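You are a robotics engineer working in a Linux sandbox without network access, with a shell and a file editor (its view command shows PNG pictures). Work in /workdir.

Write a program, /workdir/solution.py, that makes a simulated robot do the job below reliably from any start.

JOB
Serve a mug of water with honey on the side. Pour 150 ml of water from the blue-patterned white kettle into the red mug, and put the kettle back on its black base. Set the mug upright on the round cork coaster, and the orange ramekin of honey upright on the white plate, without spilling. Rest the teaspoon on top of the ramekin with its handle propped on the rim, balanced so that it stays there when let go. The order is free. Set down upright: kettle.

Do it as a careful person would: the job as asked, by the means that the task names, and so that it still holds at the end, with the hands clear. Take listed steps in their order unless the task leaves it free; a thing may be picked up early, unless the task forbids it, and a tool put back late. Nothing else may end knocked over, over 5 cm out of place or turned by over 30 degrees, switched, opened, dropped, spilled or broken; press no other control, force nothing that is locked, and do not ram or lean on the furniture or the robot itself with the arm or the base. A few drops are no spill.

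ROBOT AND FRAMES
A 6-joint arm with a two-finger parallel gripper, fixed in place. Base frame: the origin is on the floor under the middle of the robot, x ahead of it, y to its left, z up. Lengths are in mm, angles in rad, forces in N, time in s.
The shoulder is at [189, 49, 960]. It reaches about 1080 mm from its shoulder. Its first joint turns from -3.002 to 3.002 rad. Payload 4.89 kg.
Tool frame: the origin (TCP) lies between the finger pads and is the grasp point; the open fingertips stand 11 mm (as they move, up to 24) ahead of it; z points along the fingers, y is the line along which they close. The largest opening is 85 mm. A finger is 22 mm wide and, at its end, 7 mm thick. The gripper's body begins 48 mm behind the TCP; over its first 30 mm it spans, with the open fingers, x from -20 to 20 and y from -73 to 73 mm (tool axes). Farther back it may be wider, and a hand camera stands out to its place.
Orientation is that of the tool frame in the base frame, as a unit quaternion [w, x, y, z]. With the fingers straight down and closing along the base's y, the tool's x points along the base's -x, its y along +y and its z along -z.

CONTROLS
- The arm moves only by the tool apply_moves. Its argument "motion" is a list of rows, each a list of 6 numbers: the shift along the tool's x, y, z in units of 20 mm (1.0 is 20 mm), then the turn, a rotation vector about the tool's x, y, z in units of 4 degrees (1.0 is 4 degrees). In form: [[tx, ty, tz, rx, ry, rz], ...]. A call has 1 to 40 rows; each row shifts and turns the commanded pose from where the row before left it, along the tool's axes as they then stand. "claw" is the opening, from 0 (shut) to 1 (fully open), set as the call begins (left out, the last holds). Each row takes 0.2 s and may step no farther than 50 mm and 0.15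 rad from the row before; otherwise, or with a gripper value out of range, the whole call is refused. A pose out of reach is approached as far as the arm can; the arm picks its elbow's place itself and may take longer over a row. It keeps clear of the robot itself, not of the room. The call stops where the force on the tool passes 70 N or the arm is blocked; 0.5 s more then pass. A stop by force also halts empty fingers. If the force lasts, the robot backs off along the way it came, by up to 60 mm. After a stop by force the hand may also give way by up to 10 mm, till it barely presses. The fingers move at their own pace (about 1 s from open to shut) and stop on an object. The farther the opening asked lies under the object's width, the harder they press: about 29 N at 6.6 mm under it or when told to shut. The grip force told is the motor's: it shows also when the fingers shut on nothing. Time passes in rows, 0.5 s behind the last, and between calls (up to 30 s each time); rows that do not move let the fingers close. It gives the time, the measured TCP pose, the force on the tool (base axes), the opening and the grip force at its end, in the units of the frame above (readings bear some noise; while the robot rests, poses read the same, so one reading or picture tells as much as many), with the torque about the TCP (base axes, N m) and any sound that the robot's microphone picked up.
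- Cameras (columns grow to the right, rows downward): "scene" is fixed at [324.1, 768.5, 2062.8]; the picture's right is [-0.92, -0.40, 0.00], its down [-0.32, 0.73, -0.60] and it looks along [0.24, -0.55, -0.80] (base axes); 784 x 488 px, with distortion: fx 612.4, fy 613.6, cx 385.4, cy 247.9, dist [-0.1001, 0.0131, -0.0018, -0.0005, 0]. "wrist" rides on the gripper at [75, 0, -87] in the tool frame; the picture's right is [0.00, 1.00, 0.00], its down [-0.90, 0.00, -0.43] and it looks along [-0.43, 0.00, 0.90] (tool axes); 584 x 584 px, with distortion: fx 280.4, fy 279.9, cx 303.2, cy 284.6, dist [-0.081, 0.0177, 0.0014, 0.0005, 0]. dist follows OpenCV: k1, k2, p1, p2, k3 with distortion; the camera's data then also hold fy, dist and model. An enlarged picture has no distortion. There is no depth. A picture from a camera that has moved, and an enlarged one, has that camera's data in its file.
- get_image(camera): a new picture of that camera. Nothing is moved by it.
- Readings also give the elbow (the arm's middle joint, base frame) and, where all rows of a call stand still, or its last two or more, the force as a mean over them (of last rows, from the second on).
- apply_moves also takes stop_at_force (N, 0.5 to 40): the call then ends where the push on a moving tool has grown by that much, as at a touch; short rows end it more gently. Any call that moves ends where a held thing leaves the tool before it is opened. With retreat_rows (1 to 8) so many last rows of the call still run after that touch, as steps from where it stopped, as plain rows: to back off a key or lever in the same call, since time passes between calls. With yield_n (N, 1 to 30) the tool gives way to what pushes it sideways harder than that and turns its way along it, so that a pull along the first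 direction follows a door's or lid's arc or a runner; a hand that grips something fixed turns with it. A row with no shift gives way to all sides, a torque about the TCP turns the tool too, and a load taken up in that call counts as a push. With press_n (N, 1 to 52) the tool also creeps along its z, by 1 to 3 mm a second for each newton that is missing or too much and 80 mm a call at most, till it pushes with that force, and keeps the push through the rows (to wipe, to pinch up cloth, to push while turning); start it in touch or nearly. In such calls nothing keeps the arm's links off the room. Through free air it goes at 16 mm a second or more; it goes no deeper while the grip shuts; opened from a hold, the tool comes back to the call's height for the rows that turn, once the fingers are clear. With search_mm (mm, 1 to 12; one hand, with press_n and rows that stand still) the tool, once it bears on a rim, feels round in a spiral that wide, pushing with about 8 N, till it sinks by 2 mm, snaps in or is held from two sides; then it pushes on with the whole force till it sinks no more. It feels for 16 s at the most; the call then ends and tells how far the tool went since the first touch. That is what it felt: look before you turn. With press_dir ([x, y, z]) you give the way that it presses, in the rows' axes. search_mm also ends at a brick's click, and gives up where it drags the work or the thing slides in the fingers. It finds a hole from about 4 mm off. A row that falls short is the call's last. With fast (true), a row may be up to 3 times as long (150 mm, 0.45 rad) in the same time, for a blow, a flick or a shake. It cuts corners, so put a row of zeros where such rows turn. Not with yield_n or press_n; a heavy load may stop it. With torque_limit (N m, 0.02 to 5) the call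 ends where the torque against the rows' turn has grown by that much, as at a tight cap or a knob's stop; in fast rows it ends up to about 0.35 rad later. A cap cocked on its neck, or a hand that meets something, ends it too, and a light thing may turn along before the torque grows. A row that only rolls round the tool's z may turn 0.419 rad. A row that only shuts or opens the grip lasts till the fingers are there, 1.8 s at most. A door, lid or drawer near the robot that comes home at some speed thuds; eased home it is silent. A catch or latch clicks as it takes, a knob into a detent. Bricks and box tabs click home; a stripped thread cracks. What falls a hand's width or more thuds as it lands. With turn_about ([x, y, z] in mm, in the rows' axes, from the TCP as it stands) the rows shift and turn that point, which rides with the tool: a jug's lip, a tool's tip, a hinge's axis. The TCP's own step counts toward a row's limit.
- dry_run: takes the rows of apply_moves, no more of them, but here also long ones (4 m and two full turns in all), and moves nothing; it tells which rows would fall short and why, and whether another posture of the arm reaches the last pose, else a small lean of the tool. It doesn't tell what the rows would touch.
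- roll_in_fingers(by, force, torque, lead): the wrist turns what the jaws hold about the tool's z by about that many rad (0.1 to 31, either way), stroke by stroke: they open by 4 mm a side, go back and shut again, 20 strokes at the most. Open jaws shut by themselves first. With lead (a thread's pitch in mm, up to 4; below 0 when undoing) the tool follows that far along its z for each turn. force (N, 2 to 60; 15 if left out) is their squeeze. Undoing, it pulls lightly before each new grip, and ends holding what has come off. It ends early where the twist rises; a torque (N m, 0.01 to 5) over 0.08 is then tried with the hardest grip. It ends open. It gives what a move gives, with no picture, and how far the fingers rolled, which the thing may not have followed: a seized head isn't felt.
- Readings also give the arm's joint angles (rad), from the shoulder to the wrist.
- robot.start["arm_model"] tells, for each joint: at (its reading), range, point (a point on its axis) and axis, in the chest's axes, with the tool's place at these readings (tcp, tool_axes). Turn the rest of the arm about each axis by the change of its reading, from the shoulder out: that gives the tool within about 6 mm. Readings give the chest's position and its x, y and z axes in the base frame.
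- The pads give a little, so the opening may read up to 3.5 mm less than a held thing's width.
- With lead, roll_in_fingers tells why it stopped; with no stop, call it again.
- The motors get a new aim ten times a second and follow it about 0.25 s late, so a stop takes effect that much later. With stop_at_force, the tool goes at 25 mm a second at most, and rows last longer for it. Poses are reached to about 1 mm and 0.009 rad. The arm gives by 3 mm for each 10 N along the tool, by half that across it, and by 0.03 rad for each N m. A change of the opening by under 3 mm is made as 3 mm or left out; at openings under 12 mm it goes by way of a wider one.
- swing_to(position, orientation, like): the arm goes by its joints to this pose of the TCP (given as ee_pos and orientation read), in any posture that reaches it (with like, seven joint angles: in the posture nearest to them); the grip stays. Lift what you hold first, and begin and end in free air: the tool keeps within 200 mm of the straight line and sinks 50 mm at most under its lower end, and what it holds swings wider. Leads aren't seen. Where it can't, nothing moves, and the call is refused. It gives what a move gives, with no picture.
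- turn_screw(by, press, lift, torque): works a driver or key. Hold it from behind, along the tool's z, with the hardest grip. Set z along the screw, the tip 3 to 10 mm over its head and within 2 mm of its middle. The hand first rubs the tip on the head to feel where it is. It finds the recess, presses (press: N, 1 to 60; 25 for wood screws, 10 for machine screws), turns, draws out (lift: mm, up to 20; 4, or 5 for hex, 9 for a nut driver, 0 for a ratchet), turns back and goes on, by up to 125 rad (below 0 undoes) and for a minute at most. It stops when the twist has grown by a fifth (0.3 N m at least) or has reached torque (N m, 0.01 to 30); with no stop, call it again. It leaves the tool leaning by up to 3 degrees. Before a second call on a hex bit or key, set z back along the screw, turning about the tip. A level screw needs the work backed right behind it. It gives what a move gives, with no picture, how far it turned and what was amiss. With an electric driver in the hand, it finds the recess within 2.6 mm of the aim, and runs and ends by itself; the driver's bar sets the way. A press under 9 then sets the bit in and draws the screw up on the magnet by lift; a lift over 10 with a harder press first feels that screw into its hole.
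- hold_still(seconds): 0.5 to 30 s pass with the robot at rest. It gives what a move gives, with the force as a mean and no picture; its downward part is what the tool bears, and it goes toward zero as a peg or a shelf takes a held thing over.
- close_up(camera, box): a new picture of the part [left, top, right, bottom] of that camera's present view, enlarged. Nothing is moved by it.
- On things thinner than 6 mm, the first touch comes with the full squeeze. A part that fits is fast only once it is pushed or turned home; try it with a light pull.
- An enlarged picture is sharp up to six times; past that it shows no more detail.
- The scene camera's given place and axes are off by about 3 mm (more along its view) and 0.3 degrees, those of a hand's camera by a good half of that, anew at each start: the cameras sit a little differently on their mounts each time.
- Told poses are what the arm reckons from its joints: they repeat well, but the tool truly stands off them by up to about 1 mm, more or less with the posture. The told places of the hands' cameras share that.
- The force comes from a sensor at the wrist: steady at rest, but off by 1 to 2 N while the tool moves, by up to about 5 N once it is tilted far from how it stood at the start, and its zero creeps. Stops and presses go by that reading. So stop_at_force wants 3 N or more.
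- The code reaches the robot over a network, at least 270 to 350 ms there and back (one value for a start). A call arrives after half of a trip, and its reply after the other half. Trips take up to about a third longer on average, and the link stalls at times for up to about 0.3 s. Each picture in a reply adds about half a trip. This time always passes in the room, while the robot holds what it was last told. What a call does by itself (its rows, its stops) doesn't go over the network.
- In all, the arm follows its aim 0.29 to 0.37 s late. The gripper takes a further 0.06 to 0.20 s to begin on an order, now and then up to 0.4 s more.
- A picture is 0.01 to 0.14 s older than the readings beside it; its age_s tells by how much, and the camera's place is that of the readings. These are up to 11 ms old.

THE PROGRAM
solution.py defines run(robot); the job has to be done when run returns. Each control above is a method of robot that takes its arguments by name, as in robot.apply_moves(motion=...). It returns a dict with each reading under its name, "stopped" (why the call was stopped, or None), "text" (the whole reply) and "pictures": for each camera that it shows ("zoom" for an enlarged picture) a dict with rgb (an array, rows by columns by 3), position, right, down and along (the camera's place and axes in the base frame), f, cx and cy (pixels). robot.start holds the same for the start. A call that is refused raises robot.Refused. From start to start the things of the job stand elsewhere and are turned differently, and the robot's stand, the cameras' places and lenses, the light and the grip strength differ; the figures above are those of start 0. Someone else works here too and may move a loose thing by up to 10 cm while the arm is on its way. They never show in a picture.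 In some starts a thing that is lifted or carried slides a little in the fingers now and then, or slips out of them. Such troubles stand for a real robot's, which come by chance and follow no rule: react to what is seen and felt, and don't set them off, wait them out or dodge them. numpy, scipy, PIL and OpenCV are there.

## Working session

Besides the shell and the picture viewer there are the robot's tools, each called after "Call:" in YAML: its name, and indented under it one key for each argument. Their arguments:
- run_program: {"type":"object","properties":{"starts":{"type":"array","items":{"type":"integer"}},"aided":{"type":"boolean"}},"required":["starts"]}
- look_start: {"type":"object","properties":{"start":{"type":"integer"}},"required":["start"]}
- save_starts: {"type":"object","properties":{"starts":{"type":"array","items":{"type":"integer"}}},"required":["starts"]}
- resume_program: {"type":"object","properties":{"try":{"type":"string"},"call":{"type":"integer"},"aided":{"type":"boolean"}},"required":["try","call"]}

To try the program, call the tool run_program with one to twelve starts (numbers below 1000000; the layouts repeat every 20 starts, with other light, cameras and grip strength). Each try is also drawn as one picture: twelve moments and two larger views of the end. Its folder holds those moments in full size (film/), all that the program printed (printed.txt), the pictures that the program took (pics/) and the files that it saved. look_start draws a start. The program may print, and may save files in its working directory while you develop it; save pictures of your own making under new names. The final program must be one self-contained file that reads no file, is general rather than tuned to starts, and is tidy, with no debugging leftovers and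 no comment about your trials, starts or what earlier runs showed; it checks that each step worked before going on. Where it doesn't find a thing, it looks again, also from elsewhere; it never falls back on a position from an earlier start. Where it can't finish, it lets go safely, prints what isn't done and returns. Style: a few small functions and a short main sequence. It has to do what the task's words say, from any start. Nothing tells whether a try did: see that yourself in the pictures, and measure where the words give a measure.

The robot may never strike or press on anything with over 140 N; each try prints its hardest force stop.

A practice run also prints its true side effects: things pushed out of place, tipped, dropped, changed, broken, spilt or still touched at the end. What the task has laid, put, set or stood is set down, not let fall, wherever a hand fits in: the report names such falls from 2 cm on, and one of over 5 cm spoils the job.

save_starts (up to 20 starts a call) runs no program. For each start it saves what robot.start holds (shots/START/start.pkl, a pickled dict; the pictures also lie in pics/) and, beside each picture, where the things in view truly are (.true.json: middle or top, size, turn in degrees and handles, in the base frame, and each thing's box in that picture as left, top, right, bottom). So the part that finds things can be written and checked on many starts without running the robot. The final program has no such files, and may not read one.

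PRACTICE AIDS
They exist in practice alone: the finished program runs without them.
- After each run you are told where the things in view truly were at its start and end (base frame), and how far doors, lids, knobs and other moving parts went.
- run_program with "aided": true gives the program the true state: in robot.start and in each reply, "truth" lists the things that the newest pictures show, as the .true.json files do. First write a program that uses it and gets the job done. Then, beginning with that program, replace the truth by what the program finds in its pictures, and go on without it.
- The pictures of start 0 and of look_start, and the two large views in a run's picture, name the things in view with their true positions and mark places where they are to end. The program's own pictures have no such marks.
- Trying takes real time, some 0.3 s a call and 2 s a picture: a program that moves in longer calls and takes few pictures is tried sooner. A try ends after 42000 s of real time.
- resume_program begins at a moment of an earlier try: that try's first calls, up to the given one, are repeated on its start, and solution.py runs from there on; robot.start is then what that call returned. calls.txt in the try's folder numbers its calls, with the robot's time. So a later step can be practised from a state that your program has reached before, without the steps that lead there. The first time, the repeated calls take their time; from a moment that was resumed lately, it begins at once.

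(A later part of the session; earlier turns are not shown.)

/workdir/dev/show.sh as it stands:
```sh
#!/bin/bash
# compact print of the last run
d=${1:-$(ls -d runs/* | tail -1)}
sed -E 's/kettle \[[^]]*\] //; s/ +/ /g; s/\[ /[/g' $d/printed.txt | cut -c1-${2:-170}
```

```bash
cd /workdir && for s in 2 3 4 7 10; do echo "--- $s"; dev/show.sh runs/015_start$s 200 | sed -n '/== take_kettle/,/== serve/p' | grep -E 'Trouble|weight|spot (mug|base)|STOP|WATER' | sed -E 's/stopped in row ([0-9]+): the force.*got/row \1/' | cut -c1-150;  dev/show.sh runs/015_start$s 200 | sed -n '/== take_kettle/,/== serve/p' | grep -B2 -A3 '== set_down' | grep tilt | cut -c1-160; done; echo; dev/show.sh runs/015_start14 | sed -n '1,45p' | grep -E 'mug|Trouble' | cut -c1-130
```

```text
--- 2
 58 116.3 weight 1598
 61 125.5 spot mug 130 score 0.88 [722.5 334. 915. ] err [1.1 0.5 0. ] dyaw 7.6 tilt 0
 68 139.9 spot base 130 score 0.44 [1069.9 0.9 915. ] err [0.9 0.9 0. ] tilt 0
 73 154.7 apply_moves STOP row 12 [971.4, -65.8, 1039.1] 
 81 170.7 spot mug 8 score 1.00 [721.6 334.5 915. ] err [0.1 1.1 0. ] dyaw 0.7 tilt 0
 81 170.7 WATER 0.0 view 57.6
 70 147.5 tilt 2.7 pitch -0.9 beta 32.9 tcp [-120.4 0.7 107.9] phi 44.6 psi 9.0 lean -2.7 gap 42.3 agree 0.88 err c [-0.8 1.7 1.7] h [-1.5 1.9 -0.1] tilt 3
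 72 150.2 tilt 3.0 pitch 1.3 beta 32.3 tcp [-120.3 -0.1 107.6] phi 43.9 psi 9.7 lean -2.9 gap 42.3 agree 0.88 err c [0.4 1. 0.4] h [-2. 2.5 1. ] tilt 3
 76 159.7 tilt 0.3 pitch -0.1 beta 33.7 tcp [-129.9 69.2 106.3] phi 44.7 psi 8.3 lean 0.1 gap 53.6 agree 0.92 err c [-0.6 1.7 1.4] h [-1.8 1.7 1.2] tilt 0
--- 3
 60 114.9 weight 1557
 63 123.2 spot mug 130 score 0.96 [702.5 370.2 915. ] err [1.5 3.7 0. ] dyaw -0.9 tilt 0
 70 138.2 spot base 130 score 0.56 [1037.4 36.7 915. ] err [3.4 0.7 0. ] tilt 0
 75 152.2 apply_moves STOP row 12 [939.2, -39.3, 1041.7] 
 83 169.3 spot mug 8 score 1.00 [702.1 366.2 915. ] err [1.1 -0.2 0. ] dyaw -1.8 tilt 0
 83 169.3 WATER 0.0 view 57.8
 72 145.1 tilt 2.2 pitch 0.9 beta 36.9 tcp [-122.3 1.5 109.3] phi 46.4 psi 4.9 lean -1.5 gap 42.4 agree 0.84 err c [2. 0.3 1.5] h [1.7 -0.7 1.4] tilt 2
 74 147.9 tilt 1.8 pitch 0.4 beta 37.7 tcp [-122. 1.4 109.1] phi 46.0 psi 4.2 lean -2.2 gap 42.4 agree 0.87 err c [1.6 1. 0.8] h [2. -1.3 1.6] tilt 1
 78 157.9 tilt 0.4 pitch -0.4 beta 38.7 tcp [-126.6 71.4 107.6] phi 46.4 psi 3.2 lean -0.8 gap 54.0 agree 0.92 err c [1.2 0.8 2.4] h [1.2 -0.8 1.6] tilt 0
--- 4
 60 114.6 weight 1579
 63 123.2 spot mug 130 score 0.99 [773.5 295.9 915. ] err [-1.1 3.4 0. ] dyaw 0.2 tilt 0
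 70 138.3 spot base 130 score 0.54 [1104.9 -32.6 915. ] err [-0.1 2.4 0. ] tilt 0
 79 156.8 apply_moves STOP row 13 [1012.6, -116.1, 1040.9
 87 173.1 spot mug 8 score 1.00 [776.4 294.6 915. ] err [1.8 2.1 0. ] dyaw -3.8 tilt 0
 87 173.1 WATER 0.0 view 58.1
 76 150.0 tilt 4.3 pitch 1.0 beta 37.0 tcp [-123.9 1.2 109.3] phi 49.3 psi 11.2 lean -3.9 gap 37.6 agree 0.92 err c [2.5 1.1 -1.4] h [3. 0.1 0.5] tilt 3
 78 152.3 tilt 3.4 pitch -0.2 beta 37.9 tcp [-123.4 0.5 110.4] phi 50.1 psi 11.1 lean -3.3 gap 37.6 agree 0.93 err c [4. -0.1 -0.8] h [1.8 0.5 -0.3] tilt 3
 82 162.2 tilt 0.2 pitch 0.2 beta 42.7 tcp [-131.2 76.1 108.9] phi 49.3 psi 6.4 lean -0.4 gap 54.1 agree 0.95 err c [3. 0.6 -0.8] h [2.5 -0.2 -0.5] tilt 0
--- 7
 72 138.2 weight 1521
 75 147.1 spot mug 130 score 0.93 [768.3 295.3 915. ] err [1.3 -0.2 0. ] dyaw -0.9 tilt 0
 78 152.5 spot mug 130 score 0.91 [767.3 294.8 915. ] err [0.3 -0.7 0. ] dyaw -89.1 tilt 0
 85 168.8 spot base 130 score 0.44 [1103.2 -36.2 915. ] err [-1.8 -1.2 0. ] tilt 0
 90 183.9 apply_moves STOP row 13 [1011.6, -111.5, 1042.8
 98 200.4 spot mug 8 score 1.00 [767.5 297.6 915. ] err [0.5 2.1 0. ] dyaw 3.2 tilt 0
 98 200.4 WATER 0.0 view 57.9
 87 176.2 tilt 4.6 pitch 1.3 beta 35.0 tcp [-120.8 0.4 109.9] phi 45.2 psi 13.7 lean -4.4 gap 41.6 agree 0.89 err c [1.5 -1.6 -0.5] h [0.8 -2.4 0.2] tilt 4
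 89 179.2 tilt 4.2 pitch 0.0 beta 34.8 tcp [-120.2 -0.1 110.3] phi 45.7 psi 14.0 lean -4.2 gap 41.6 agree 0.87 err c [1.4 -1.6 -0.2] h [0.7 -2.2 -0.2] tilt 4
 93 189.2 tilt 0.0 pitch 0.0 beta 37.5 tcp [-132.8 67.3 111.4] phi 45.0 psi 11.2 lean -0.4 gap 54.1 agree 0.90 err c [0.3 -0.7 -0.1] h [-0.2 -2.2 -0.1] tilt 0
--- 10
 60 118.6 weight 1500
 63 127.4 spot mug 130 score 0.90 [743.4 408.3 915. ] err [-2.7 1.4 0. ] dyaw -141.1 tilt 0
 70 141.1 spot base 130 score 0.45 [1067.4 74.4 915. ] err [-1.6 3.4 0. ] tilt 0
 75 155.8 apply_moves STOP row 14 [974.3, -4.7, 1034.7] F
 83 172.8 spot mug 8 score 1.00 [747.1 409.6 915. ] err [1. 2.6 0. ] dyaw 4.1 tilt 0
 83 172.8 WATER 0.0 view 57.5
 72 148.2 tilt 4.2 pitch 3.1 beta 35.1 tcp [-122.9 1.7 106.5] phi 47.5 psi 6.6 lean -3.2 gap 35.7 agree 0.92 err c [2.7 -0. -2.1] h [3.5 -2.9 -1.7] tilt 4
 74 151.0 tilt 2.6 pitch -0.4 beta 35.5 tcp [-122.6 1. 106.8] phi 48.2 psi 6.9 lean -2.8 gap 35.7 agree 0.92 err c [3.1 -1.4 -1.5] h [2.6 -2.6 -2.4] tilt 3
 78 161.1 tilt 0.2 pitch 0.1 beta 38.3 tcp [-128.3 74.4 104.3] phi 47.0 psi 3.5 lean -0.6 gap 54.3 agree 0.95 err c [3.2 -1.1 -2.3] h [2.9 -2. -2. ] tilt 0

 12 21.4 spot mug 140 score 0.88 [962.5 334.1 915. ] err [-0.9 -1.6 0. ] dyaw -165.6 tilt 0
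 30 62.0 == bring_mug []
 34 70.9 spot mug 140 score 0.90 [962.5 334. 915. ] err [-0.9 -1.7 0. ] dyaw -165.0 tilt 0
 34 70.9 == pick_up ['mug']
 36 73.0 spot mug 140 score 0.90 [962.7 334.2 915. ] err [-0.7 -1.5 0. ] dyaw -164.3 tilt 0
 38 76.1 spot mug 6 score 0.01 None truth [1009.0, 331.0, 962.0]
Trouble: the mug has moved
 38 76.1 == bring_mug []
 42 83.0 spot mug 140 score 0.75 [1026.5 329.8 915. ] err [-2. -0.8 0. ] dyaw -164.3 tilt 0
 44 85.3 spot mug 30 score 0.92 [1027.1 329.8 915. ] err [-1.4 -0.9 0. ] dyaw -0.1 tilt 0
 44 85.3 == pick_up ['mug']
 46 87.4 spot mug 140 score 0.92 [1026.7 330. 915. ] err [-1.8 -0.7 0. ] dyaw -0.3 tilt 0
Trouble: there is no clear way
 46 87.4 == bring_mug []
 50 94.4 spot mug 140 score 0.92 [1026.7 329.8 915. ] err [-1.8 -0.8 0. ] dyaw -0.1 tilt 0
 50 94.4 == pick_up ['mug']
 52 96.5 spot mug 140 score 0.91 [1026.9 329.8 915. ] err [-1.6 -0.9 0. ] dyaw 0.2 tilt 0
Trouble: there is no clear way
 52 96.5 == bring_mug []
 56 103.7 spot mug 140 score 0.94 [1026.9 329.8 915. ] err [-1.6 -0.9 0. ] dyaw -0.3 tilt 0
 56 103.7 == pick_up ['mug']
```

```bash
cd /workdir && ls runs/015_start5/pics | head -30 | tr '\n' ' '; grep -n "spot spoon" runs/015_start2/printed.txt | head -6 | cut -c1-120; grep -n "spot spoon" runs/015_start5/printed.txt | head -7| cut -c1-120; head -8 runs/015_start5/printed.txt | cut -c1-100; cat tmp/k3.py | head -20; cat dev/mont.py
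```

```text
000_scene.json 000_scene.png 000_wrist.json 000_wrist.png 002_wrist.json 002_wrist.png 005_wrist.json 005_wrist.png 007_wrist.json 007_wrist.png 010_wrist.json 010_wrist.png 011_zoom.json 011_zoom.png 014_wrist.json 014_wrist.png 016_wrist.json 016_wrist.png 019_wrist.json 019_wrist.png 021_wrist.json 021_wrist.png 029_wrist.json 029_wrist.png 037_wrist.json 037_wrist.png 039_wrist.json 039_wrist.png 042_wrist.json 042_wrist.png 80:105 213.2 spot spoon 140 score 0.39 None truth [680.0, -206.0, 919.0]
81:107 216.5 spot spoon 140 score 0.49 None truth [680.0, -206.0, 919.0]
82:109 219.8 spot spoon 140 score 0.38 None truth [680.0, -206.0, 919.0]
83:111 223.1 spot spoon 140 score 0.70 [ 680.4 -206.   915. ] err [ 0.4 -0.   0. ] dyaw 1.0 tilt 0
84:113 225.7 spot spoon 30 score 0.57 [ 680.4 -206.   915. ] err [ 0.4 -0.   0. ] dyaw 1.0 tilt 0
85:115 229.1 spot spoon 6 score 0.73 [ 681.4 -205.5  915. ] err [1.4 0.5 0. ] dyaw 1.0 tilt 0
88:119 224.2 spot spoon 140 score 0.37 None truth [571.0, -143.0, 919.0]
89:121 227.5 spot spoon 140 score 0.46 None truth [571.0, -143.0, 919.0]
90:123 230.7 spot spoon 140 score 0.32 None truth [571.0, -143.0, 919.0]
91:125 234.1 spot spoon 140 score 0.26 None truth [571.0, -143.0, 919.0]
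92:127 238.4 spot spoon 140 score 0.51 None truth [571.0, -143.0, 919.0]
93:129 244.8 spot spoon 140 score 0.30 None truth [571.0, -143.0, 919.0]
94:131 247.8 spot spoon 140 score 0.31 None truth [571.0, -143.0, 919.0]
  2   3.9 spot_kettle None
  4   6.5 spot_kettle None
  6   9.8 spot_kettle None
  9  12.2 kettle [1110.6  -33.9  928.6] tilt 0.2 pitch 0.2 beta 0.8 tcp [-551.5   -6.6  199.6] phi -
  9  12.2 spot_kettle (array([1110.6,  -33.9,  931. ]), np.float64(36.8))
 11  18.3 spot mug 140 score 1.00 [770.5 167.3 915. ] err [2.  0.1 0. ] dyaw 2.1 tilt 0
 11  18.3 == serve ['ramekin', 'plate']
 13  23.0 spot plate 140 score 0.59 [ 659.  -334.6  915. ] err [0.  0.4 0. ] tilt 0
from k1 import *
def jpic(f):
    j=json.load(open(f+'.json')); j=j.get('camera',j) if isinstance(j.get('camera'),dict) else j
    p={k:(np.array(v) if isinstance(v,list) else v) for k,v in j.items()}; p['rgb']=cv2.imread(f+'.png')[...,::-1].copy(); return p
if __name__=='__main__':
  ims=[]
  for f in ('060_zoom','066_wrist'):
    p=jpic('/workdir/runs/010_start0/pics/'+f); v=S.View(p,S.View(jpic('/workdir/runs/010_start0/pics/059_wrist')).grey)
    k=S.best_kettle(v,[shift(1034,-35.5,931)@spin('z',36.8)],np.array([0,0,90]),np.array([10,10,10,3,3,5])); print(k[:3,3],S.tilt_of(k),S.AGREE)
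    c=S.bearing(put(inv(k),v.eye))
    A,Z=np.meshgrid(np.radians(c+np.arange(-70,70,.16)),np.arange(185,-5,-.2)); r=81.1-.075*Z
    P=put(k,np.stack([r*np.cos(A),r*np.sin(A),Z],-1)); uv=v.pixels(P).astype(np.float32); im=cv2.remap(p['rgb'],uv,None,cv2.INTER_LINEAR)
    d=P.reshape(-1,3)-v.eye; m=S.off_pattern(k,v.eye,d/norm(d,axis=1)[:,None]).reshape(A.shape); im[m<.25]=(255,0,0)
    for z in range(0,190,10): cv2.putText(im,str(z),(2,int((185-z)*5)+4),0,.4,(0,255,0))
    ims.append(im)
  cv2.imwrite('/workdir/tmp/m.png',np.hstack(ims)[...,::-1])
import sys, cv2, numpy as np
def mont(files, out, cols=3, w=520):
    ims=[cv2.imread(f) if isinstance(f,str) else f for f in files]
    ims=[cv2.resize(i,(w,int(i.shape[0]*w/i.shape[1])),interpolation=cv2.INTER_AREA if i.shape[1]>w else cv2.INTER_CUBIC) for i in ims]
    rows=[]
    for i in range(0,len(ims),cols):
        r=ims[i:i+cols]; h=max(x.shape[0] for x in r)
        row=np.zeros((h,w*cols,3),np.uint8)
        for j,x in enumerate(r): row[:x.shape[0],j*w:j*w+w]=x
        rows.append(row)
    cv2.imwrite(out,np.vstack(rows))
if __name__=="__main__":
    mont(sys.argv[4:],sys.argv[1],int(sys.argv[2]),int(sys.argv[3]))
```

```bash
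cd /workdir && wc -l src/*.py && cat src/a_geometry.py src/b_vision.py
```

```text
   99 src/a_geometry.py
  125 src/b_vision.py
   43 src/c_spoon.py
   77 src/d_kettle_vision.py
  174 src/e_arm.py
   95 src/f_find.py
  130 src/g_carry.py
  194 src/h_pour.py
   63 src/z_main.py
 1000 total
"""Serve a mug of water with honey on the side.

Lengths are in mm and angles in degrees. A pose is a 4 x 4 matrix in the robot's base frame.
A thing's own frame has its origin under its middle; x points to the spout, or to the spoon's bowl.
"""
from itertools import product

import cv2
import numpy as np
from numpy.linalg import inv, norm
from scipy.optimize import least_squares
from scipy.spatial.transform import Rotation

COUNTER = 915
WANTED_ML = 150

# Radius and height of each thing, and the height at which it bears another.
SIZE = {"mug": (40, 93), "ramekin": (42, 41), "coaster": (48, 6), "plate": (85, 22),
        "spoon": (70, 8), "base": (89, 22)}
SEAT = {"coaster": 6, "plate": 5, "base": 16, "ramekin": 41}


class Trouble(Exception):
    """A step did not work."""


# ---------------------------------------------------------------- geometry

def shift(x, y, z):
    pose = np.eye(4)
    pose[:3, 3] = x, y, z
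    return pose


def spin(axis, degrees):
    pose = np.eye(4)
    pose[:3, :3] = Rotation.from_euler(axis, degrees, degrees=True).as_matrix()
    return pose


def nudged(pose, pivot, by):
    """The pose shifted along its own axes, and turned by a rotation vector about one of its points."""
    nudge = shift(*np.add(pivot, by[:3]))
    nudge[:3, :3] = Rotation.from_rotvec(by[3:], degrees=True).as_matrix()
    return pose @ nudge @ shift(*np.negative(pivot))


def put(pose, points):
    """Points given in the frame of a pose, in the frame outside it."""
    return np.asarray(points, float) @ pose[:3, :3].T + pose[:3, 3]


def bearing(vector):
    return np.degrees(np.arctan2(vector[1], vector[0]))


def raised(pose, height):
    return shift(0, 0, height) @ pose


def apart(one, other):
    """The level distance between two poses."""
    return norm(one[:2, 3] - other[:2, 3])


def outward(pose):
    """The bearing of a pose from the robot's first joint."""
    return bearing(pose[:2, 3] - [60, 0])


def tilt_of(pose):
    return np.degrees(np.arccos(min(1.0, pose[2, 2])))


def circle(radius, z, count):
    angles = np.arange(count) * 2 * np.pi / count
    return np.c_[radius * np.cos(angles), radius * np.sin(angles), np.full(count, z)]


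def in_steps(poses, length, degrees):
    """The way through the poses, without the first, in steps of at most this length and turn.

    The turn about the vertical is kept apart from the rest, so that what is level at both ends stays level.
    """
    for start, end in zip(poses, poses[1:]):
        way = end[:3, 3] - start[:3, 3]
        _, _, z, w = Rotation.from_matrix((end @ inv(start))[:3, :3]).as_quat(canonical=True)
        yaw = 2 * bearing([w, z])
        rest = Rotation.from_matrix((spin("z", -yaw) @ end @ inv(start))[:3, :3]).as_rotvec(degrees=True)
        count = int(max(norm(way) / length, norm([yaw, *rest]) / degrees)) + 1
        for part in np.arange(1, count + 1) / count:
            turn = spin("z", part * yaw) @ nudged(np.eye(4), (0, 0, 0), (0, 0, 0, *(part * rest)))
            yield shift(*(start[:3, 3] + part * way)) @ turn @ shift(*-start[:3, 3]) @ start


def ramp(value, low, high):
    return np.clip((value - low) / (high - low), 0, 1)


# ---------------------------------------------------------------- pictures

class View:
    """A picture with its camera. Colours are logarithms, relative to the picture's usual grey."""

    def __init__(self, picture, grey=None):
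        self.eye = np.array(picture["position"], float)
        self.axes = np.array([picture["right"], picture["down"], picture["along"]], float)
        self.focal = np.array([picture["f"], picture.get("fy", picture["f"])])
        self.middle = np.array([picture["cx"], picture["cy"]])
        self.lens = np.array(picture.get("dist", np.zeros(5)), float)
        rgb = np.log(picture["rgb"].astype(np.float32) + 4)
        colour = np.dstack([rgb[..., 0] - rgb[..., 1], rgb[..., 1] - rgb[..., 2], rgb[..., 1]])
        lit = colour[..., 2] > np.percentile(colour[..., 2], 80) - 0.8
        self.grey = np.median(colour[lit], axis=0) if grey is None else grey
        self.colour = colour - self.grey

    def pixels(self, points):
        x, y, depth = np.moveaxis((points - self.eye) @ self.axes.T, -1, 0)
        x, y = (np.clip(v / np.maximum(depth, 1), -1.6, 1.6) for v in (x, y))
        k1, k2, p1, p2, k3 = self.lens
        r2 = x * x + y * y
        gain = 1 + r2 * (k1 + r2 * (k2 + r2 * k3))
        bent = np.stack([x * gain + 2 * p1 * x * y + p2 * (r2 + 2 * x * x),
                         y * gain + 2 * p2 * x * y + p1 * (r2 + 2 * y * y)], axis=-1)
        return bent * self.focal + self.middle

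    def rays(self, pixels):
        if not len(pixels):
            return np.zeros((0, 3))
        flat = ((pixels - self.middle) / self.focal).reshape(-1, 1, 2)
        flat = cv2.undistortPoints(flat, np.eye(3), self.lens).reshape(-1, 2)
        rays = np.c_[flat, np.ones(len(flat))] @ self.axes
        return rays / norm(rays, axis=1, keepdims=True)

    def sample(self, points, grain):
        """Red over green, green over blue and brightness at a grid of points; NaN out of view."""
        distance = norm(points.reshape(-1, 3).mean(axis=0) - self.eye)
        smooth = cv2.GaussianBlur(self.colour, (0, 0), max(0.3, 0.5 * grain * self.focal[0] / distance))
        seen = cv2.remap(smooth, self.pixels(points).astype(np.float32), None, cv2.INTER_LINEAR,
                         borderValue=(np.nan,) * 3)
        return np.moveaxis(seen, -1, 0)

    def from_above(self, centre, z, cells, grain):
        """The level plane at height z as a map: rows run along y, columns along x."""
        offsets = np.arange(-cells, cells + 1) * grain
        x, y = np.meshgrid(centre[0] + offsets, centre[1] + offsets)
        return self.sample(np.dstack([x, y, np.full_like(x, z)]), grain)


def mug_rim(rg, gb, light, at):
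    red = rg - gb
    return ramp(at(red, 38.5) - at(red, 33.5), 0.06, 0.25) * ramp(at(red, 38.5), 0.05, 0.2)


def ramekin_rim(rg, gb, light, at):
    warm = rg + gb
    honey = cv2.dilate(np.nan_to_num(ramp(gb - rg, 0.25, 0.45)), np.ones((9, 9)))
    return ramp(at(rg, 39.5) - at(rg, 34.5), 0.03, 0.2) * ramp(at(warm, 39.5), 0.1, 0.4) * at(honey, 18).max(axis=0)


def coaster_edge(rg, gb, light, at):
    cork = ramp(np.hypot(rg - 0.24, gb - 0.34), 0.2, 0.09)
    return at(cork, 46) * at(cork, 41) * ramp(at(gb, 46) - at(gb, 50), 0.03, 0.25)


def plate_band(rg, gb, light, at):
    line = np.minimum(at(light, 73.5), at(light, 81.5)) - at(light, 77.5)
    return np.maximum(ramp(line, 0.03, 0.25), 0.5 * ramp(at(light, 82) - at(light, 88), 0.1, 0.3)) \
        * ramp(at(light, 68), -0.1, 0.1) * ramp(at(rg, 68), 0.15, 0.08)


def base_edge(rg, gb, light, at):
    return ramp(at(light, 91) - at(light, 87), 0.1, 0.8) * ramp(at(light, 80), -0.6, -0.9)


OUTLINE = {"mug": mug_rim, "ramekin": ramekin_rim, "coaster": coaster_edge, "plate": plate_band, "base": base_edge}


def best_circle(view, kind, near, reach, grain):
    """The place with the most of the thing's outline around it, and the share of the outline seen."""
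    cells, border = int(reach / grain), int(95 / grain)
    width = 2 * cells + 1

    def at(image, radius):
        corners = np.rint(circle(radius / grain, 0, 48)).astype(int) + border
        return np.stack([image[y:y + width, x:x + width] for x, y, _ in corners])

    colours = view.from_above(near, near[2] + SIZE[kind][1], cells + border, grain)
    score = np.nan_to_num(OUTLINE[kind](*colours, at)).mean(axis=0)
    row, column = np.unravel_index(score.argmax(), score.shape)
    rows, columns = np.nonzero(score >= 0.92 * score.max())
    peak = np.hypot(rows - row, columns - column) * grain < 5
    place = near + grain * np.array([columns[peak].mean() - cells, rows[peak].mean() - cells, 0])
    return shift(*place), score.max()


def mug_turn(view, mug):
    """The bearing of the mug's handle: where there is most red beside the mug; else behind it."""
    turns = bearing(mug[:3, 3] - view.eye) + np.arange(0, 360, 10)
    points = np.array([put(mug @ spin("z", turn), [(52, 0, 80), (62, 0, 78), (70, 0, 70), (76, 0, 58)])
                       for turn in turns])
    rg, gb, _ = view.sample(points, 2)
    ways = np.linspace(points, view.eye, 120) - mug[:3, 3]
    by_body = ((norm(ways[..., :2], axis=-1) < 44) & (ways[..., 2] < 96)).any(axis=0)
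    beyond = np.linspace(points, 2 * points - view.eye, 120) - mug[:3, 3]
    by_body |= ((norm(beyond[..., :2], axis=-1) < 44) & (beyond[..., 2] > 0)).any(axis=0)
    red = ((rg - gb > 0.15) & (rg > 0.3) & ~by_body).sum(axis=1)
    red = 2 * red + np.roll(red, 1) + np.roll(red, -1)
    return turns[red.argmax()]


def water_in(view, mug):
    """The water in the mug in ml, from the blue-grey band on its far wall; 0 if none is seen."""
    depths = np.arange(-10, 84, 0.25)
    far = shift(*mug[:3, 3]) @ spin("z", bearing(mug[:3, 3] - view.eye))
    wall = np.stack([put(far @ spin("z", turn), [(36.4, 0, 93 - depth) for depth in depths])
                     for turn in range(-20, 21, 2)], axis=1)
    rg, gb, _ = np.median(np.nan_to_num(view.sample(wall, 0.5)), axis=2)
    step = np.r_[-np.ones(8), 0, np.ones(8)] / 8
    rim = np.convolve(rg, step, "same")[:80].argmax()
    band = np.convolve(rg + gb, step, "same") * (depths > depths[rim] + 8) * (depths < 81)
    return 4.14 * (89.3 - depths[band.argmax()] + depths[rim]) if band.max() > 0.08 else 0
```

```bash
cd /workdir && cat src/c_spoon.py src/d_kettle_vision.py
```

```text
def edge_map(view, near, z, cells, grain):
    """Sharp edges in a level plane, as complex numbers of twice their direction."""
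    fine = int(round(grain / 0.5))
    light = view.from_above(near, z, cells * fine, 0.5)[2]
    slope = cv2.Sobel(light, cv2.CV_32F, 1, 0) / 4 + 1j * cv2.Sobel(light, cv2.CV_32F, 0, 1) / 4
    slope = np.nan_to_num(slope)
    edges = slope ** 2 / (np.abs(slope) ** 2 + 0.04 ** 2)
    edges = cv2.GaussianBlur(np.dstack([edges.real, edges.imag]), (0, 0), 0.4 + 0.5 * fine)[::fine, ::fine]
    return edges[..., 0] + 1j * edges[..., 1]


def spoon_outline():
    """The two sides of the handle and the two halves of the bowl, as points and the way they face."""
    x = np.linspace(-64, 4, 10)
    side = x + 1j * np.interp(x, [-66, 6], [5.7, 2.9])
    angles = np.linspace(0.1, 2.75, 10)
    half = 50 + 19.3 * np.cos(angles) + 13.3j * np.sin(angles)
    facing = np.exp(2j * np.arctan2(19.3 * np.sin(angles), 13.3 * np.cos(angles)))
    return [(side, -1), (side.conj(), -1)], [(half, facing), (half.conj(), facing.conj())]


def best_spoon(view, near, reach, grain, yaws):
    """The pose in which the spoon's outline meets the most edges, and how well it does."""
    cells, border = int(reach / grain), int(75 / grain)
    width = 2 * cells + 1
    maps = [edge_map(view, near, near[2] + z, cells + border, grain) for z in (2.3, 7.5)]

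    def match(edges, points, facing, turn):
        corners = np.round(points * turn / grain) + border * (1 + 1j)
        weights = np.conj(facing * turn ** 2 * np.ones(len(points))).astype(np.complex64)
        total = sum(edges[int(c.imag):, int(c.real):][:width, :width] * w for c, w in zip(corners, weights))
        return np.maximum(total.real / len(points), 0)

    best = (-1, 0, 0, 0)
    for yaw in yaws:
        turn = np.exp(1j * np.radians(yaw))
        handle, bowl = ([match(edges, *line, turn) for line in lines] for edges, lines in zip(maps, spoon_outline()))
        score = np.cbrt((handle[0] + handle[1]) / 2 * bowl[0] * bowl[1])
        best = max(best, (score.max(), *np.unravel_index(score.argmax(), score.shape), yaw))
    score, row, column, yaw = best
    return shift(*(near + grain * np.array([column - cells, row - cells, 0]))) @ spin("z", yaw), score




# The kettle is a cone with three rows of ten blue diamonds. Its handle's middle line, as (x, z):
HANDLE = np.array([(-94, 160), (-109, 155), (-123, 133), (-127, 107), (-122, 84), (-113, 64), (-97, 53)])
DIAMOND = np.array([26.9j, 13.9 + 2j, 8.5 - 10.6j, -15.2j])
SPOUT = np.array([125, 0, 168])


def coloured_rays(view):
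    """Rays to an even sample of the deep blue pixels, of the pale ones beside them, and of all pale ones."""
    rg, gb, light = np.moveaxis(cv2.GaussianBlur(view.colour, (0, 0), 0.7), -1, 0)
    blue = (rg + gb < -0.4) & (rg < -0.12) & (light > -2)
    pale = (rg + gb > -0.15) & (light > -0.9)
    beside = pale & (cv2.dilate(blue.astype(np.uint8), np.ones((7, 7))) > 0)
    drawn = np.random.default_rng(0).random(blue.shape) < min(500 / (blue.sum() + 1), 0.3)
    return [view.rays(np.argwhere(drawn & kind)[:, ::-1]) for kind in (blue, beside, pale)]


def off_pattern(kettle, eye, rays):
    """How far each ray misses the blue pattern of a kettle in this pose; below zero inside it."""
    start, rays = put(inv(kettle), eye), rays @ kettle[:3, :3]
    radius, slope = 81.1 - 0.075 * start[2], -0.075 * rays[:, 2]
    a = rays[:, 0] ** 2 + rays[:, 1] ** 2 - slope ** 2
    b = rays[:, :2] @ start[:2] - radius * slope
    c = start[:2] @ start[:2] - radius ** 2
    x, y, z = (start + rays * ((-b - np.sqrt(np.maximum(b * b - a * c, 0))) / a)[:, None]).T
    around = np.degrees(np.arctan2(y, x))
    spot = 1.27 * np.abs((around + [[0], [18], [0]]) % 36 - 18) + 1j * (z - [[41], [89.1], [137.2]])
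    miss = np.abs(spot) - 4.5
    for corner, side in zip(DIAMOND, np.diff(DIAMOND)):
        miss = np.minimum(miss, np.abs(spot - corner - side * np.clip(((spot - corner) / side).real, 0, 1)) - 1.6)
    miss = miss.min(axis=0)
    miss = np.maximum(miss, 2 * ramp(z, 148, 152) - 2)      # the top row lacks its tips
    facing = np.clip(-(x * rays[:, 0] + y * rays[:, 1]) / np.hypot(x, y), 0.3, 1)
    return miss * facing + np.maximum(np.hypot(x, y) - 81.1 + 0.075 * z, 0)


def best_kettle(view, guesses, pivot=(0, 0, 90), doubt=(20, 20, 10, 3, 3, 8)):
    """The kettle's pose, fitted from the best of the guesses; None if the pattern is not seen.

    The doubt is how far a guess may be off: in mm along the kettle's axes, and in degrees around them at the pivot.
    """
    middle = put(guesses[0], [0, 0, 90]) - view.eye
    blue, beside, pale = (rays[norm(np.cross(rays, middle), axis=1) < 140] for rays in coloured_rays(view))
    if len(blue) < 60:
        return None

    def misfit(x, guess, scale, others):
        miss = off_pattern(nudged(guess, pivot, x * doubt), view.eye, np.vstack([blue, others]))
        miss = np.maximum(np.r_[miss[:len(blue)], -miss[len(blue):]] + 0.3, 0)
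        return np.r_[np.sqrt(np.log1p((miss / scale) ** 2) * 200 / len(blue)), x]

    def fitted(guess):
        x = np.zeros(6)
        for scale, others in ((6, beside[:0]), (1.5, beside)):
            x = least_squares(misfit, x, args=(guess, scale, others), ftol=1e-3).x
        return nudged(guess, pivot, x * doubt)

    def agreement(kettle):
        """High if the blue lies on the pattern, and nothing pale does."""
        right = np.sum(off_pattern(kettle, view.eye, blue) < 0.7)
        return right / (len(blue) + np.sum(off_pattern(kettle, view.eye, pale) < -0.3))

    kettle = max(map(fitted, guesses), key=agreement)
    return kettle if agreement(kettle) > 0.5 else None


def handle_seen(view, kettle):
    """How much of the handle's outline is seen where a kettle in this pose has it."""
    line = np.insert(HANDLE, 1, 0, axis=1)
    line = put(kettle, np.concatenate([np.linspace(a, b, 4, endpoint=False) for a, b in zip(line, line[1:])]))
    across = np.cross(np.gradient(line, axis=0), line - view.eye)
    across /= norm(across, axis=1, keepdims=True)
    light = view.sample(line[:, None] + across[:, None] * np.arange(-14, 15)[:, None], 1)[2]
    slope = np.diff(np.nan_to_num(light), axis=1)
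    edges = np.abs((slope / (np.abs(slope) + 0.02)).mean(axis=0))
    return np.minimum(edges[:11], edges[15:26]).max()
```

```bash
cd /workdir && cat src/e_arm.py src/f_find.py
```

```text
# ---------------------------------------------------------------- the arm

JOINTS = [0, 1, 3, 4, 5, 6]
CAMERA = np.array([75, 0, -87])
HUB = shift(560, -50, 1130) @ spin("y", 180)

# The hand and the tall things as balls (x, y, z, radius).
HAND = np.array([(75, 0, -90, 28), (-45, 0, -105, 28), (0, 40, -55, 26), (0, -40, -55, 26)])
FINGERS = np.array([(0, 0, 2, 22)])
BALLS = {"mug": [(0, 0, 40, 42), (55, 0, 55, 30), *((*point, 22) for point in circle(20, 73, 6))],
         "ramekin": [(*point, 22) for point in circle(22, 20, 6)],
         "spoon": [(60, 0, 10, 10), (-60, 0, 10, 10)],
         "kettle": [(0, 0, 45, 88), (0, 0, 135, 80), (-95, 0, 110, 48), (95, 0, 75, 22), (120, 0, 160, 16)]}

# The kitchen as boxes, from the kettle's base in its corner: x to the left wall, y away from the right one.
FAR = 3000
ROOM = np.array([((-415, -FAR, 0), (FAR, FAR, COUNTER)),        # left counter
                 ((-FAR, -FAR, 0), (FAR, 425, COUNTER)),        # right counter
                 ((225, -FAR, 0), (FAR, FAR, FAR)),             # left wall
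                 ((-FAR, -FAR, 0), (FAR, -205, FAR)),           # right wall
                 ((-380, -FAR, 1355), (FAR, 120, FAR)),         # wall cabinet
                 ((-FAR, -FAR, 1080), (-430, -120, FAR)),       # curtains
                 ((-1050, -FAR, 900), (-880, 110, 1400))])      # tap


def balls_at(pose, balls):
    balls = np.array(balls, float)
    return np.c_[put(pose, balls[:, :3]), balls[:, 3]]


class Arm:
    """The robot, with what it knows of the room and of the things in it."""

    def __init__(self, robot):
        self.robot = robot
        self.note(robot.start)
        self.zero, self.limits, self.points, self.axes = (
            np.array(robot.start["arm_model"][key])[JOINTS] for key in ("at", "range", "point", "axis"))
        self.points = self.points + robot.start["chest position"]
        self.tool = self.pose
        self.room = None        # the frame of ROOM
        self.things = {}        # where each thing was last seen or put
        self.held = None        # the name of the thing in the hand
        self.in_hand = None     # its pose in the tool frame

    def note(self, reading):
        w, x, y, z = reading["orientation"]
        self.pose = shift(*reading["ee_pos"])
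        self.pose[:3, :3] = Rotation.from_quat([x, y, z, w]).as_matrix()
        self.joints = np.array(reading["joint angles"])[JOINTS]
        self.gripping = reading["finger_gap"] > 0.8 and reading["finger_force"] > 8
        self.stopped = reading["stopped"]

    def links(self, joints):
        """The tool's pose at these joint angles, and a point and the axis of each joint."""
        turns = Rotation.from_rotvec(self.axes * (joints - self.zero)[:, None]).as_matrix()
        pose, points, axes = np.eye(4), [], []
        for point, axis, turn in zip(self.points, self.axes, turns):
            points.append(put(pose, point))
            axes.append(pose[:3, :3] @ axis)
            step = shift(*(point - turn @ point))
            step[:3, :3] = turn
            pose = pose @ step
        return pose @ self.tool, np.array(points), np.array(axes)

    def solve(self, goal, joints):
        """The nearby joint angles for a pose; None near a joint's limit or a singular posture."""
        for _ in range(12):
            pose, points, axes = self.links(joints)
            error = np.r_[goal[:3, 3] - pose[:3, 3], 300 * Rotation.from_matrix(goal[:3, :3] @ pose[:3, :3].T).as_rotvec()]
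            if norm(error) < 1:
                inside = (self.limits[:, 0] + 0.1 < joints).all() and (joints < self.limits[:, 1] - 0.1).all()
                return joints if inside and joints[2] > 0.3 and abs(np.sin(joints[4])) > 0.2 else None
            slopes = np.c_[np.cross(axes, pose[:3, 3] - points), 300 * axes].T
            joints = joints + np.clip(np.linalg.lstsq(slopes, error, rcond=None)[0], -0.4, 0.4)
        return None

    def gaps(self, joints, touching):
        """The least distance of the arm, with its load, from each part of the room and each tall thing."""
        pose, (_, shoulder, elbow, wrist1, wrist2, _), axes = self.links(joints)
        side, wrist3 = axes[1], put(pose, [0, 0, -242])
        rods = [(shoulder, elbow + 131 * side, 58), (elbow + 140 * side, elbow, 65), (elbow, wrist1, 45),
                (wrist1 - 20 * side, wrist2, 46), (wrist2 + 25 * axes[4], wrist3, 46),
                (put(pose, [0, 0, -262]), put(pose, [0, 0, -90]), 46)]
        arm = np.vstack([np.linspace([*a, r], [*b, r], 6) for a, b, r in rods] + [balls_at(pose, HAND)])
        load = [balls_at(pose @ self.in_hand, BALLS[self.held])] if self.held else []
        own = np.vstack([arm, balls_at(pose, FINGERS), *load])[:, None]
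        inside = put(inv(self.room), own[..., :3])
        room = norm(inside - np.clip(inside, ROOM[:, 0], ROOM[:, 1]), axis=2) - own[..., 3]
        room[len(arm):, :2] = np.inf    # fingers and load may come down to the counter
        gaps = list(room.min(axis=0))
        for name in self.things.keys() & BALLS.keys() - {self.held, touching}:
            other = balls_at(self.things[name], BALLS[name])
            gaps.append((norm(own[..., :3] - other[:, :3], axis=2) - own[..., 3] - other[:, 3]).min())
        return np.array(gaps)

    def risk(self, route, then, touching):
        """How much closer than 20 mm to things a route comes, with the poses that are to follow it."""
        joints, worst = self.joints, 0
        for poses, spared in (([self.pose, *route], None), ([route[-1], *then], touching)):
            for pose in in_steps(poses, 40, 10):
                joints = self.solve(pose, joints)
                if joints is None:
                    return np.inf
                worst = max(worst, norm(np.maximum(20 - self.gaps(joints, spared), 0)))
        return worst

    def travel(self, options, touching=None, speed=200, **extra):
        """Go by a clear route to the first pose of one of the options, and return that option.

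        An option is a list of poses to be taken in turn. Earlier options are preferred.
        """
        best = (np.inf,)
        for rank, (goal, *then) in enumerate(options):
            low, high = sorted((self.pose[2, 3], goal[2, 3]))
            routes = [[goal]] + [[raised(pose, z - pose[2, 3]) for pose in (self.pose, goal)] + [goal]
                                 for z in (high, low, high + 70, high + 140)]
            for detour, route in enumerate(routes):
                if 0.1 * rank + detour < best[0]:
                    cost = self.risk(route, then, touching) + 0.1 * rank + detour
                    best = min(best, (cost, route, [goal, *then]), key=lambda choice: choice[0])
        if best[0] > 35:
            raise Trouble("there is no clear way")
        self.move(*best[1], speed=speed, **extra)
        return best[2]

    def rows(self, poses, speed, turn):
        """The rows that go straight through the poses at so many mm and degrees a second."""
        way = [self.pose, *in_steps([self.pose, *poses], speed / 5, turn / 5)]
        steps = [inv(a) @ b for a, b in zip(way, way[1:])]
        return np.array([[*step[:3, 3] / 20, *Rotation.from_matrix(step[:3, :3]).as_rotvec(degrees=True) / 4]
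                         for step in steps]).tolist()

    def move(self, *poses, speed=100, turn=30, gap=None, touch=None):
        """Go through the poses, or till a touch of so many N."""
        rows = self.rows(poses, speed, turn)
        options = ({} if gap is None else {"claw": gap / 85}) | ({"stop_at_force": touch} if touch else {})
        for first in range(0, len(rows), 40):
            self.note(self.robot.apply_moves(motion=rows[first:first + 40], **options))
            if self.stopped:
                break
        if not touch and (self.stopped or norm(self.pose[:3, 3] - poses[-1][:3, 3]) > 12):
            raise Trouble(f"the arm fell short: {self.stopped}")

    def grip(self, gap):
        self.note(self.robot.apply_moves(motion=[[0] * 6] * 4, claw=gap / 85))

    def swing(self, joints):
        """Change the arm's posture, in free air."""
        pose = self.links(joints)[0]
        x, y, z, w = Rotation.from_matrix(pose[:3, :3]).as_quat().tolist()
        self.note(self.robot.swing_to(position=pose[:3, 3].tolist(), orientation=[w, x, y, z],
                                      like=np.insert(joints, 2, 0).tolist()))

    def weigh(self, *poses):
        """Go through the poses, if any, and rest; the load on the wrist in g, and the time."""
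        reading = self.robot.apply_moves(motion=self.rows(poses, 70, 15) + [[0] * 6] * 5)
        self.note(reading)
        if self.stopped:
            raise Trouble(f"the arm fell short: {self.stopped}")
        return -102 * reading["mean force"][2], reading["time"]

    def look(self, camera="wrist"):
        return View(self.robot.get_image(camera=camera)["pictures"][camera])

    def enlarge(self, view, point, radius, camera="wrist"):
        """A new picture of the part of a view around a point."""
        size = view.colour.shape[1::-1]
        half = min(1.2 * radius * view.focal[0] / norm(point - view.eye), min(size) / 2)
        middle = np.clip(view.pixels(point), half, np.subtract(size, half))
        box = np.r_[middle - half, middle + half].astype(int).tolist()
        return View(self.robot.close_up(camera=camera, box=box)["pictures"]["zoom"], view.grey)


# ---------------------------------------------------------------- finding things

LEAST_SCORE = {"mug": 0.3, "ramekin": 0.25, "coaster": 0.25, "plate": 0.3, "base": 0.3, "spoon": 0.52}

# Places, from the kettle's corner, over which the hand's camera covers the counter.
SWEEP = [(-520, -150), (-520, 110), (-280, 110), (-280, -150), (-560, -400), (-520, 370), (-280, 370)]


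def spot(view, name, near, reach):
    """The thing's pose within reach of a place, if the picture shows it there."""
    if name == "spoon":
        pose, _ = best_spoon(view, near[:3, 3], reach, 1.5, range(0, 360, 3))
        pose, score = best_spoon(view, pose[:3, 3], 4, 0.5, bearing(pose[:, 0]) + np.arange(-4, 4.1, 0.5))
    else:
        pose, _ = best_circle(view, name, near[:3, 3], reach, 1.5)
        pose, score = best_circle(view, name, pose[:3, 3], 5, 0.5)
    if score < LEAST_SCORE[name]:
        return None
    return pose @ spin("z", mug_turn(view, pose)) if name == "mug" else pose


def look_at(arm, name, near, slant=8):
    """Bring the hand's camera over a thing's place, so many degrees off the vertical, and take a picture."""
    top = shift(*near[:3, 3]) @ shift(0, 0, SIZE[name][1])
    arm.travel([top @ spin("z", outward(top) + turn) @ spin("y", 180 - slant - pitch) @ shift(0, 0, -distance)
                @ spin("y", 8) @ shift(*-CAMERA)]
               for pitch, distance, turn in product((0, 20, 40), (290, 230), (0, 40, -40)))
    return arm.look()


def scene_guess(view, name):
    return best_circle(view, name, np.array([680, 0, COUNTER]), 480, 2)[0]


def places_to_look(arm, name):
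    """Where the thing was last seen, where the scene camera has it, and then everywhere."""
    if name in arm.things:
        yield arm.things[name]
    if name in OUTLINE:
        yield scene_guess(arm.look("scene"), name)
    for x, y in SWEEP:
        yield shift(*arm.room[:2, 3] + (x, y), COUNTER)


def find(arm, name):
    for near in places_to_look(arm, name):
        pose = spot(look_at(arm, name, near), name, near, 140)
        if pose is not None and apart(pose, near) > 50:
            pose = spot(look_at(arm, name, pose), name, pose, 30)
        if pose is not None:
            arm.things[name] = pose
            return pose
    raise Trouble(f"the {name} is not to be seen")


def standing(kettle):
    """The nearest pose in which the kettle is upright at the height of its base."""
    return shift(*kettle[:2, 3], COUNTER + SEAT["base"]) @ spin("z", bearing(kettle[:, 0]))


def spot_kettle(arm):
    """The kettle's pose, if the hand's camera shows its pattern and its handle."""
    view = arm.look()
    rays = coloured_rays(view)[0]
    if not len(rays):
        return None
    ray = rays[(rays @ rays.T > 0.99).sum(axis=0).argmax()]
    ray = np.median(rays[rays @ ray > 0.97], axis=0)
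    view = arm.enlarge(view, view.eye + 500 * ray, 170)
    kettle = best_kettle(view, [standing(shift(*(view.eye + distance * ray))) @ spin("z", turn)
                                for distance, turn in product(range(400, 800, 50), (0, 12, 24))])
    if kettle is None:
        return None
    turns = [kettle @ spin("z", turn) for turn in range(0, 360, 36)]
    turns = [pose for pose in turns if pose[:3, 0] @ ray > -0.7]
    *_, (second, _), (best, pose) = sorted(((handle_seen(view, pose), pose) for pose in turns), key=lambda p: p[0])
    return standing(pose) if best > max(0.3, 1.25 * second) else None


def find_kettle(arm):
    """Find the kettle, and with it the corner of the room."""
    for y, turn in ((0, 0), (200, -20), (-150, 15), (0, 45), (0, -45)):
        pose = shift(0, y, 0) @ HUB @ spin("z", -turn) @ spin("y", -60)
        if arm.room is None:
            arm.move(pose, speed=200, gap=30)
        else:
            arm.travel([[pose]])
        kettle = spot_kettle(arm)
        if kettle is not None:
            arm.things["kettle"] = kettle
            arm.room = shift(*kettle[:2, 3], 0) @ spin("z", 45)
            return
    raise Trouble("the kettle is not to be seen")
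```

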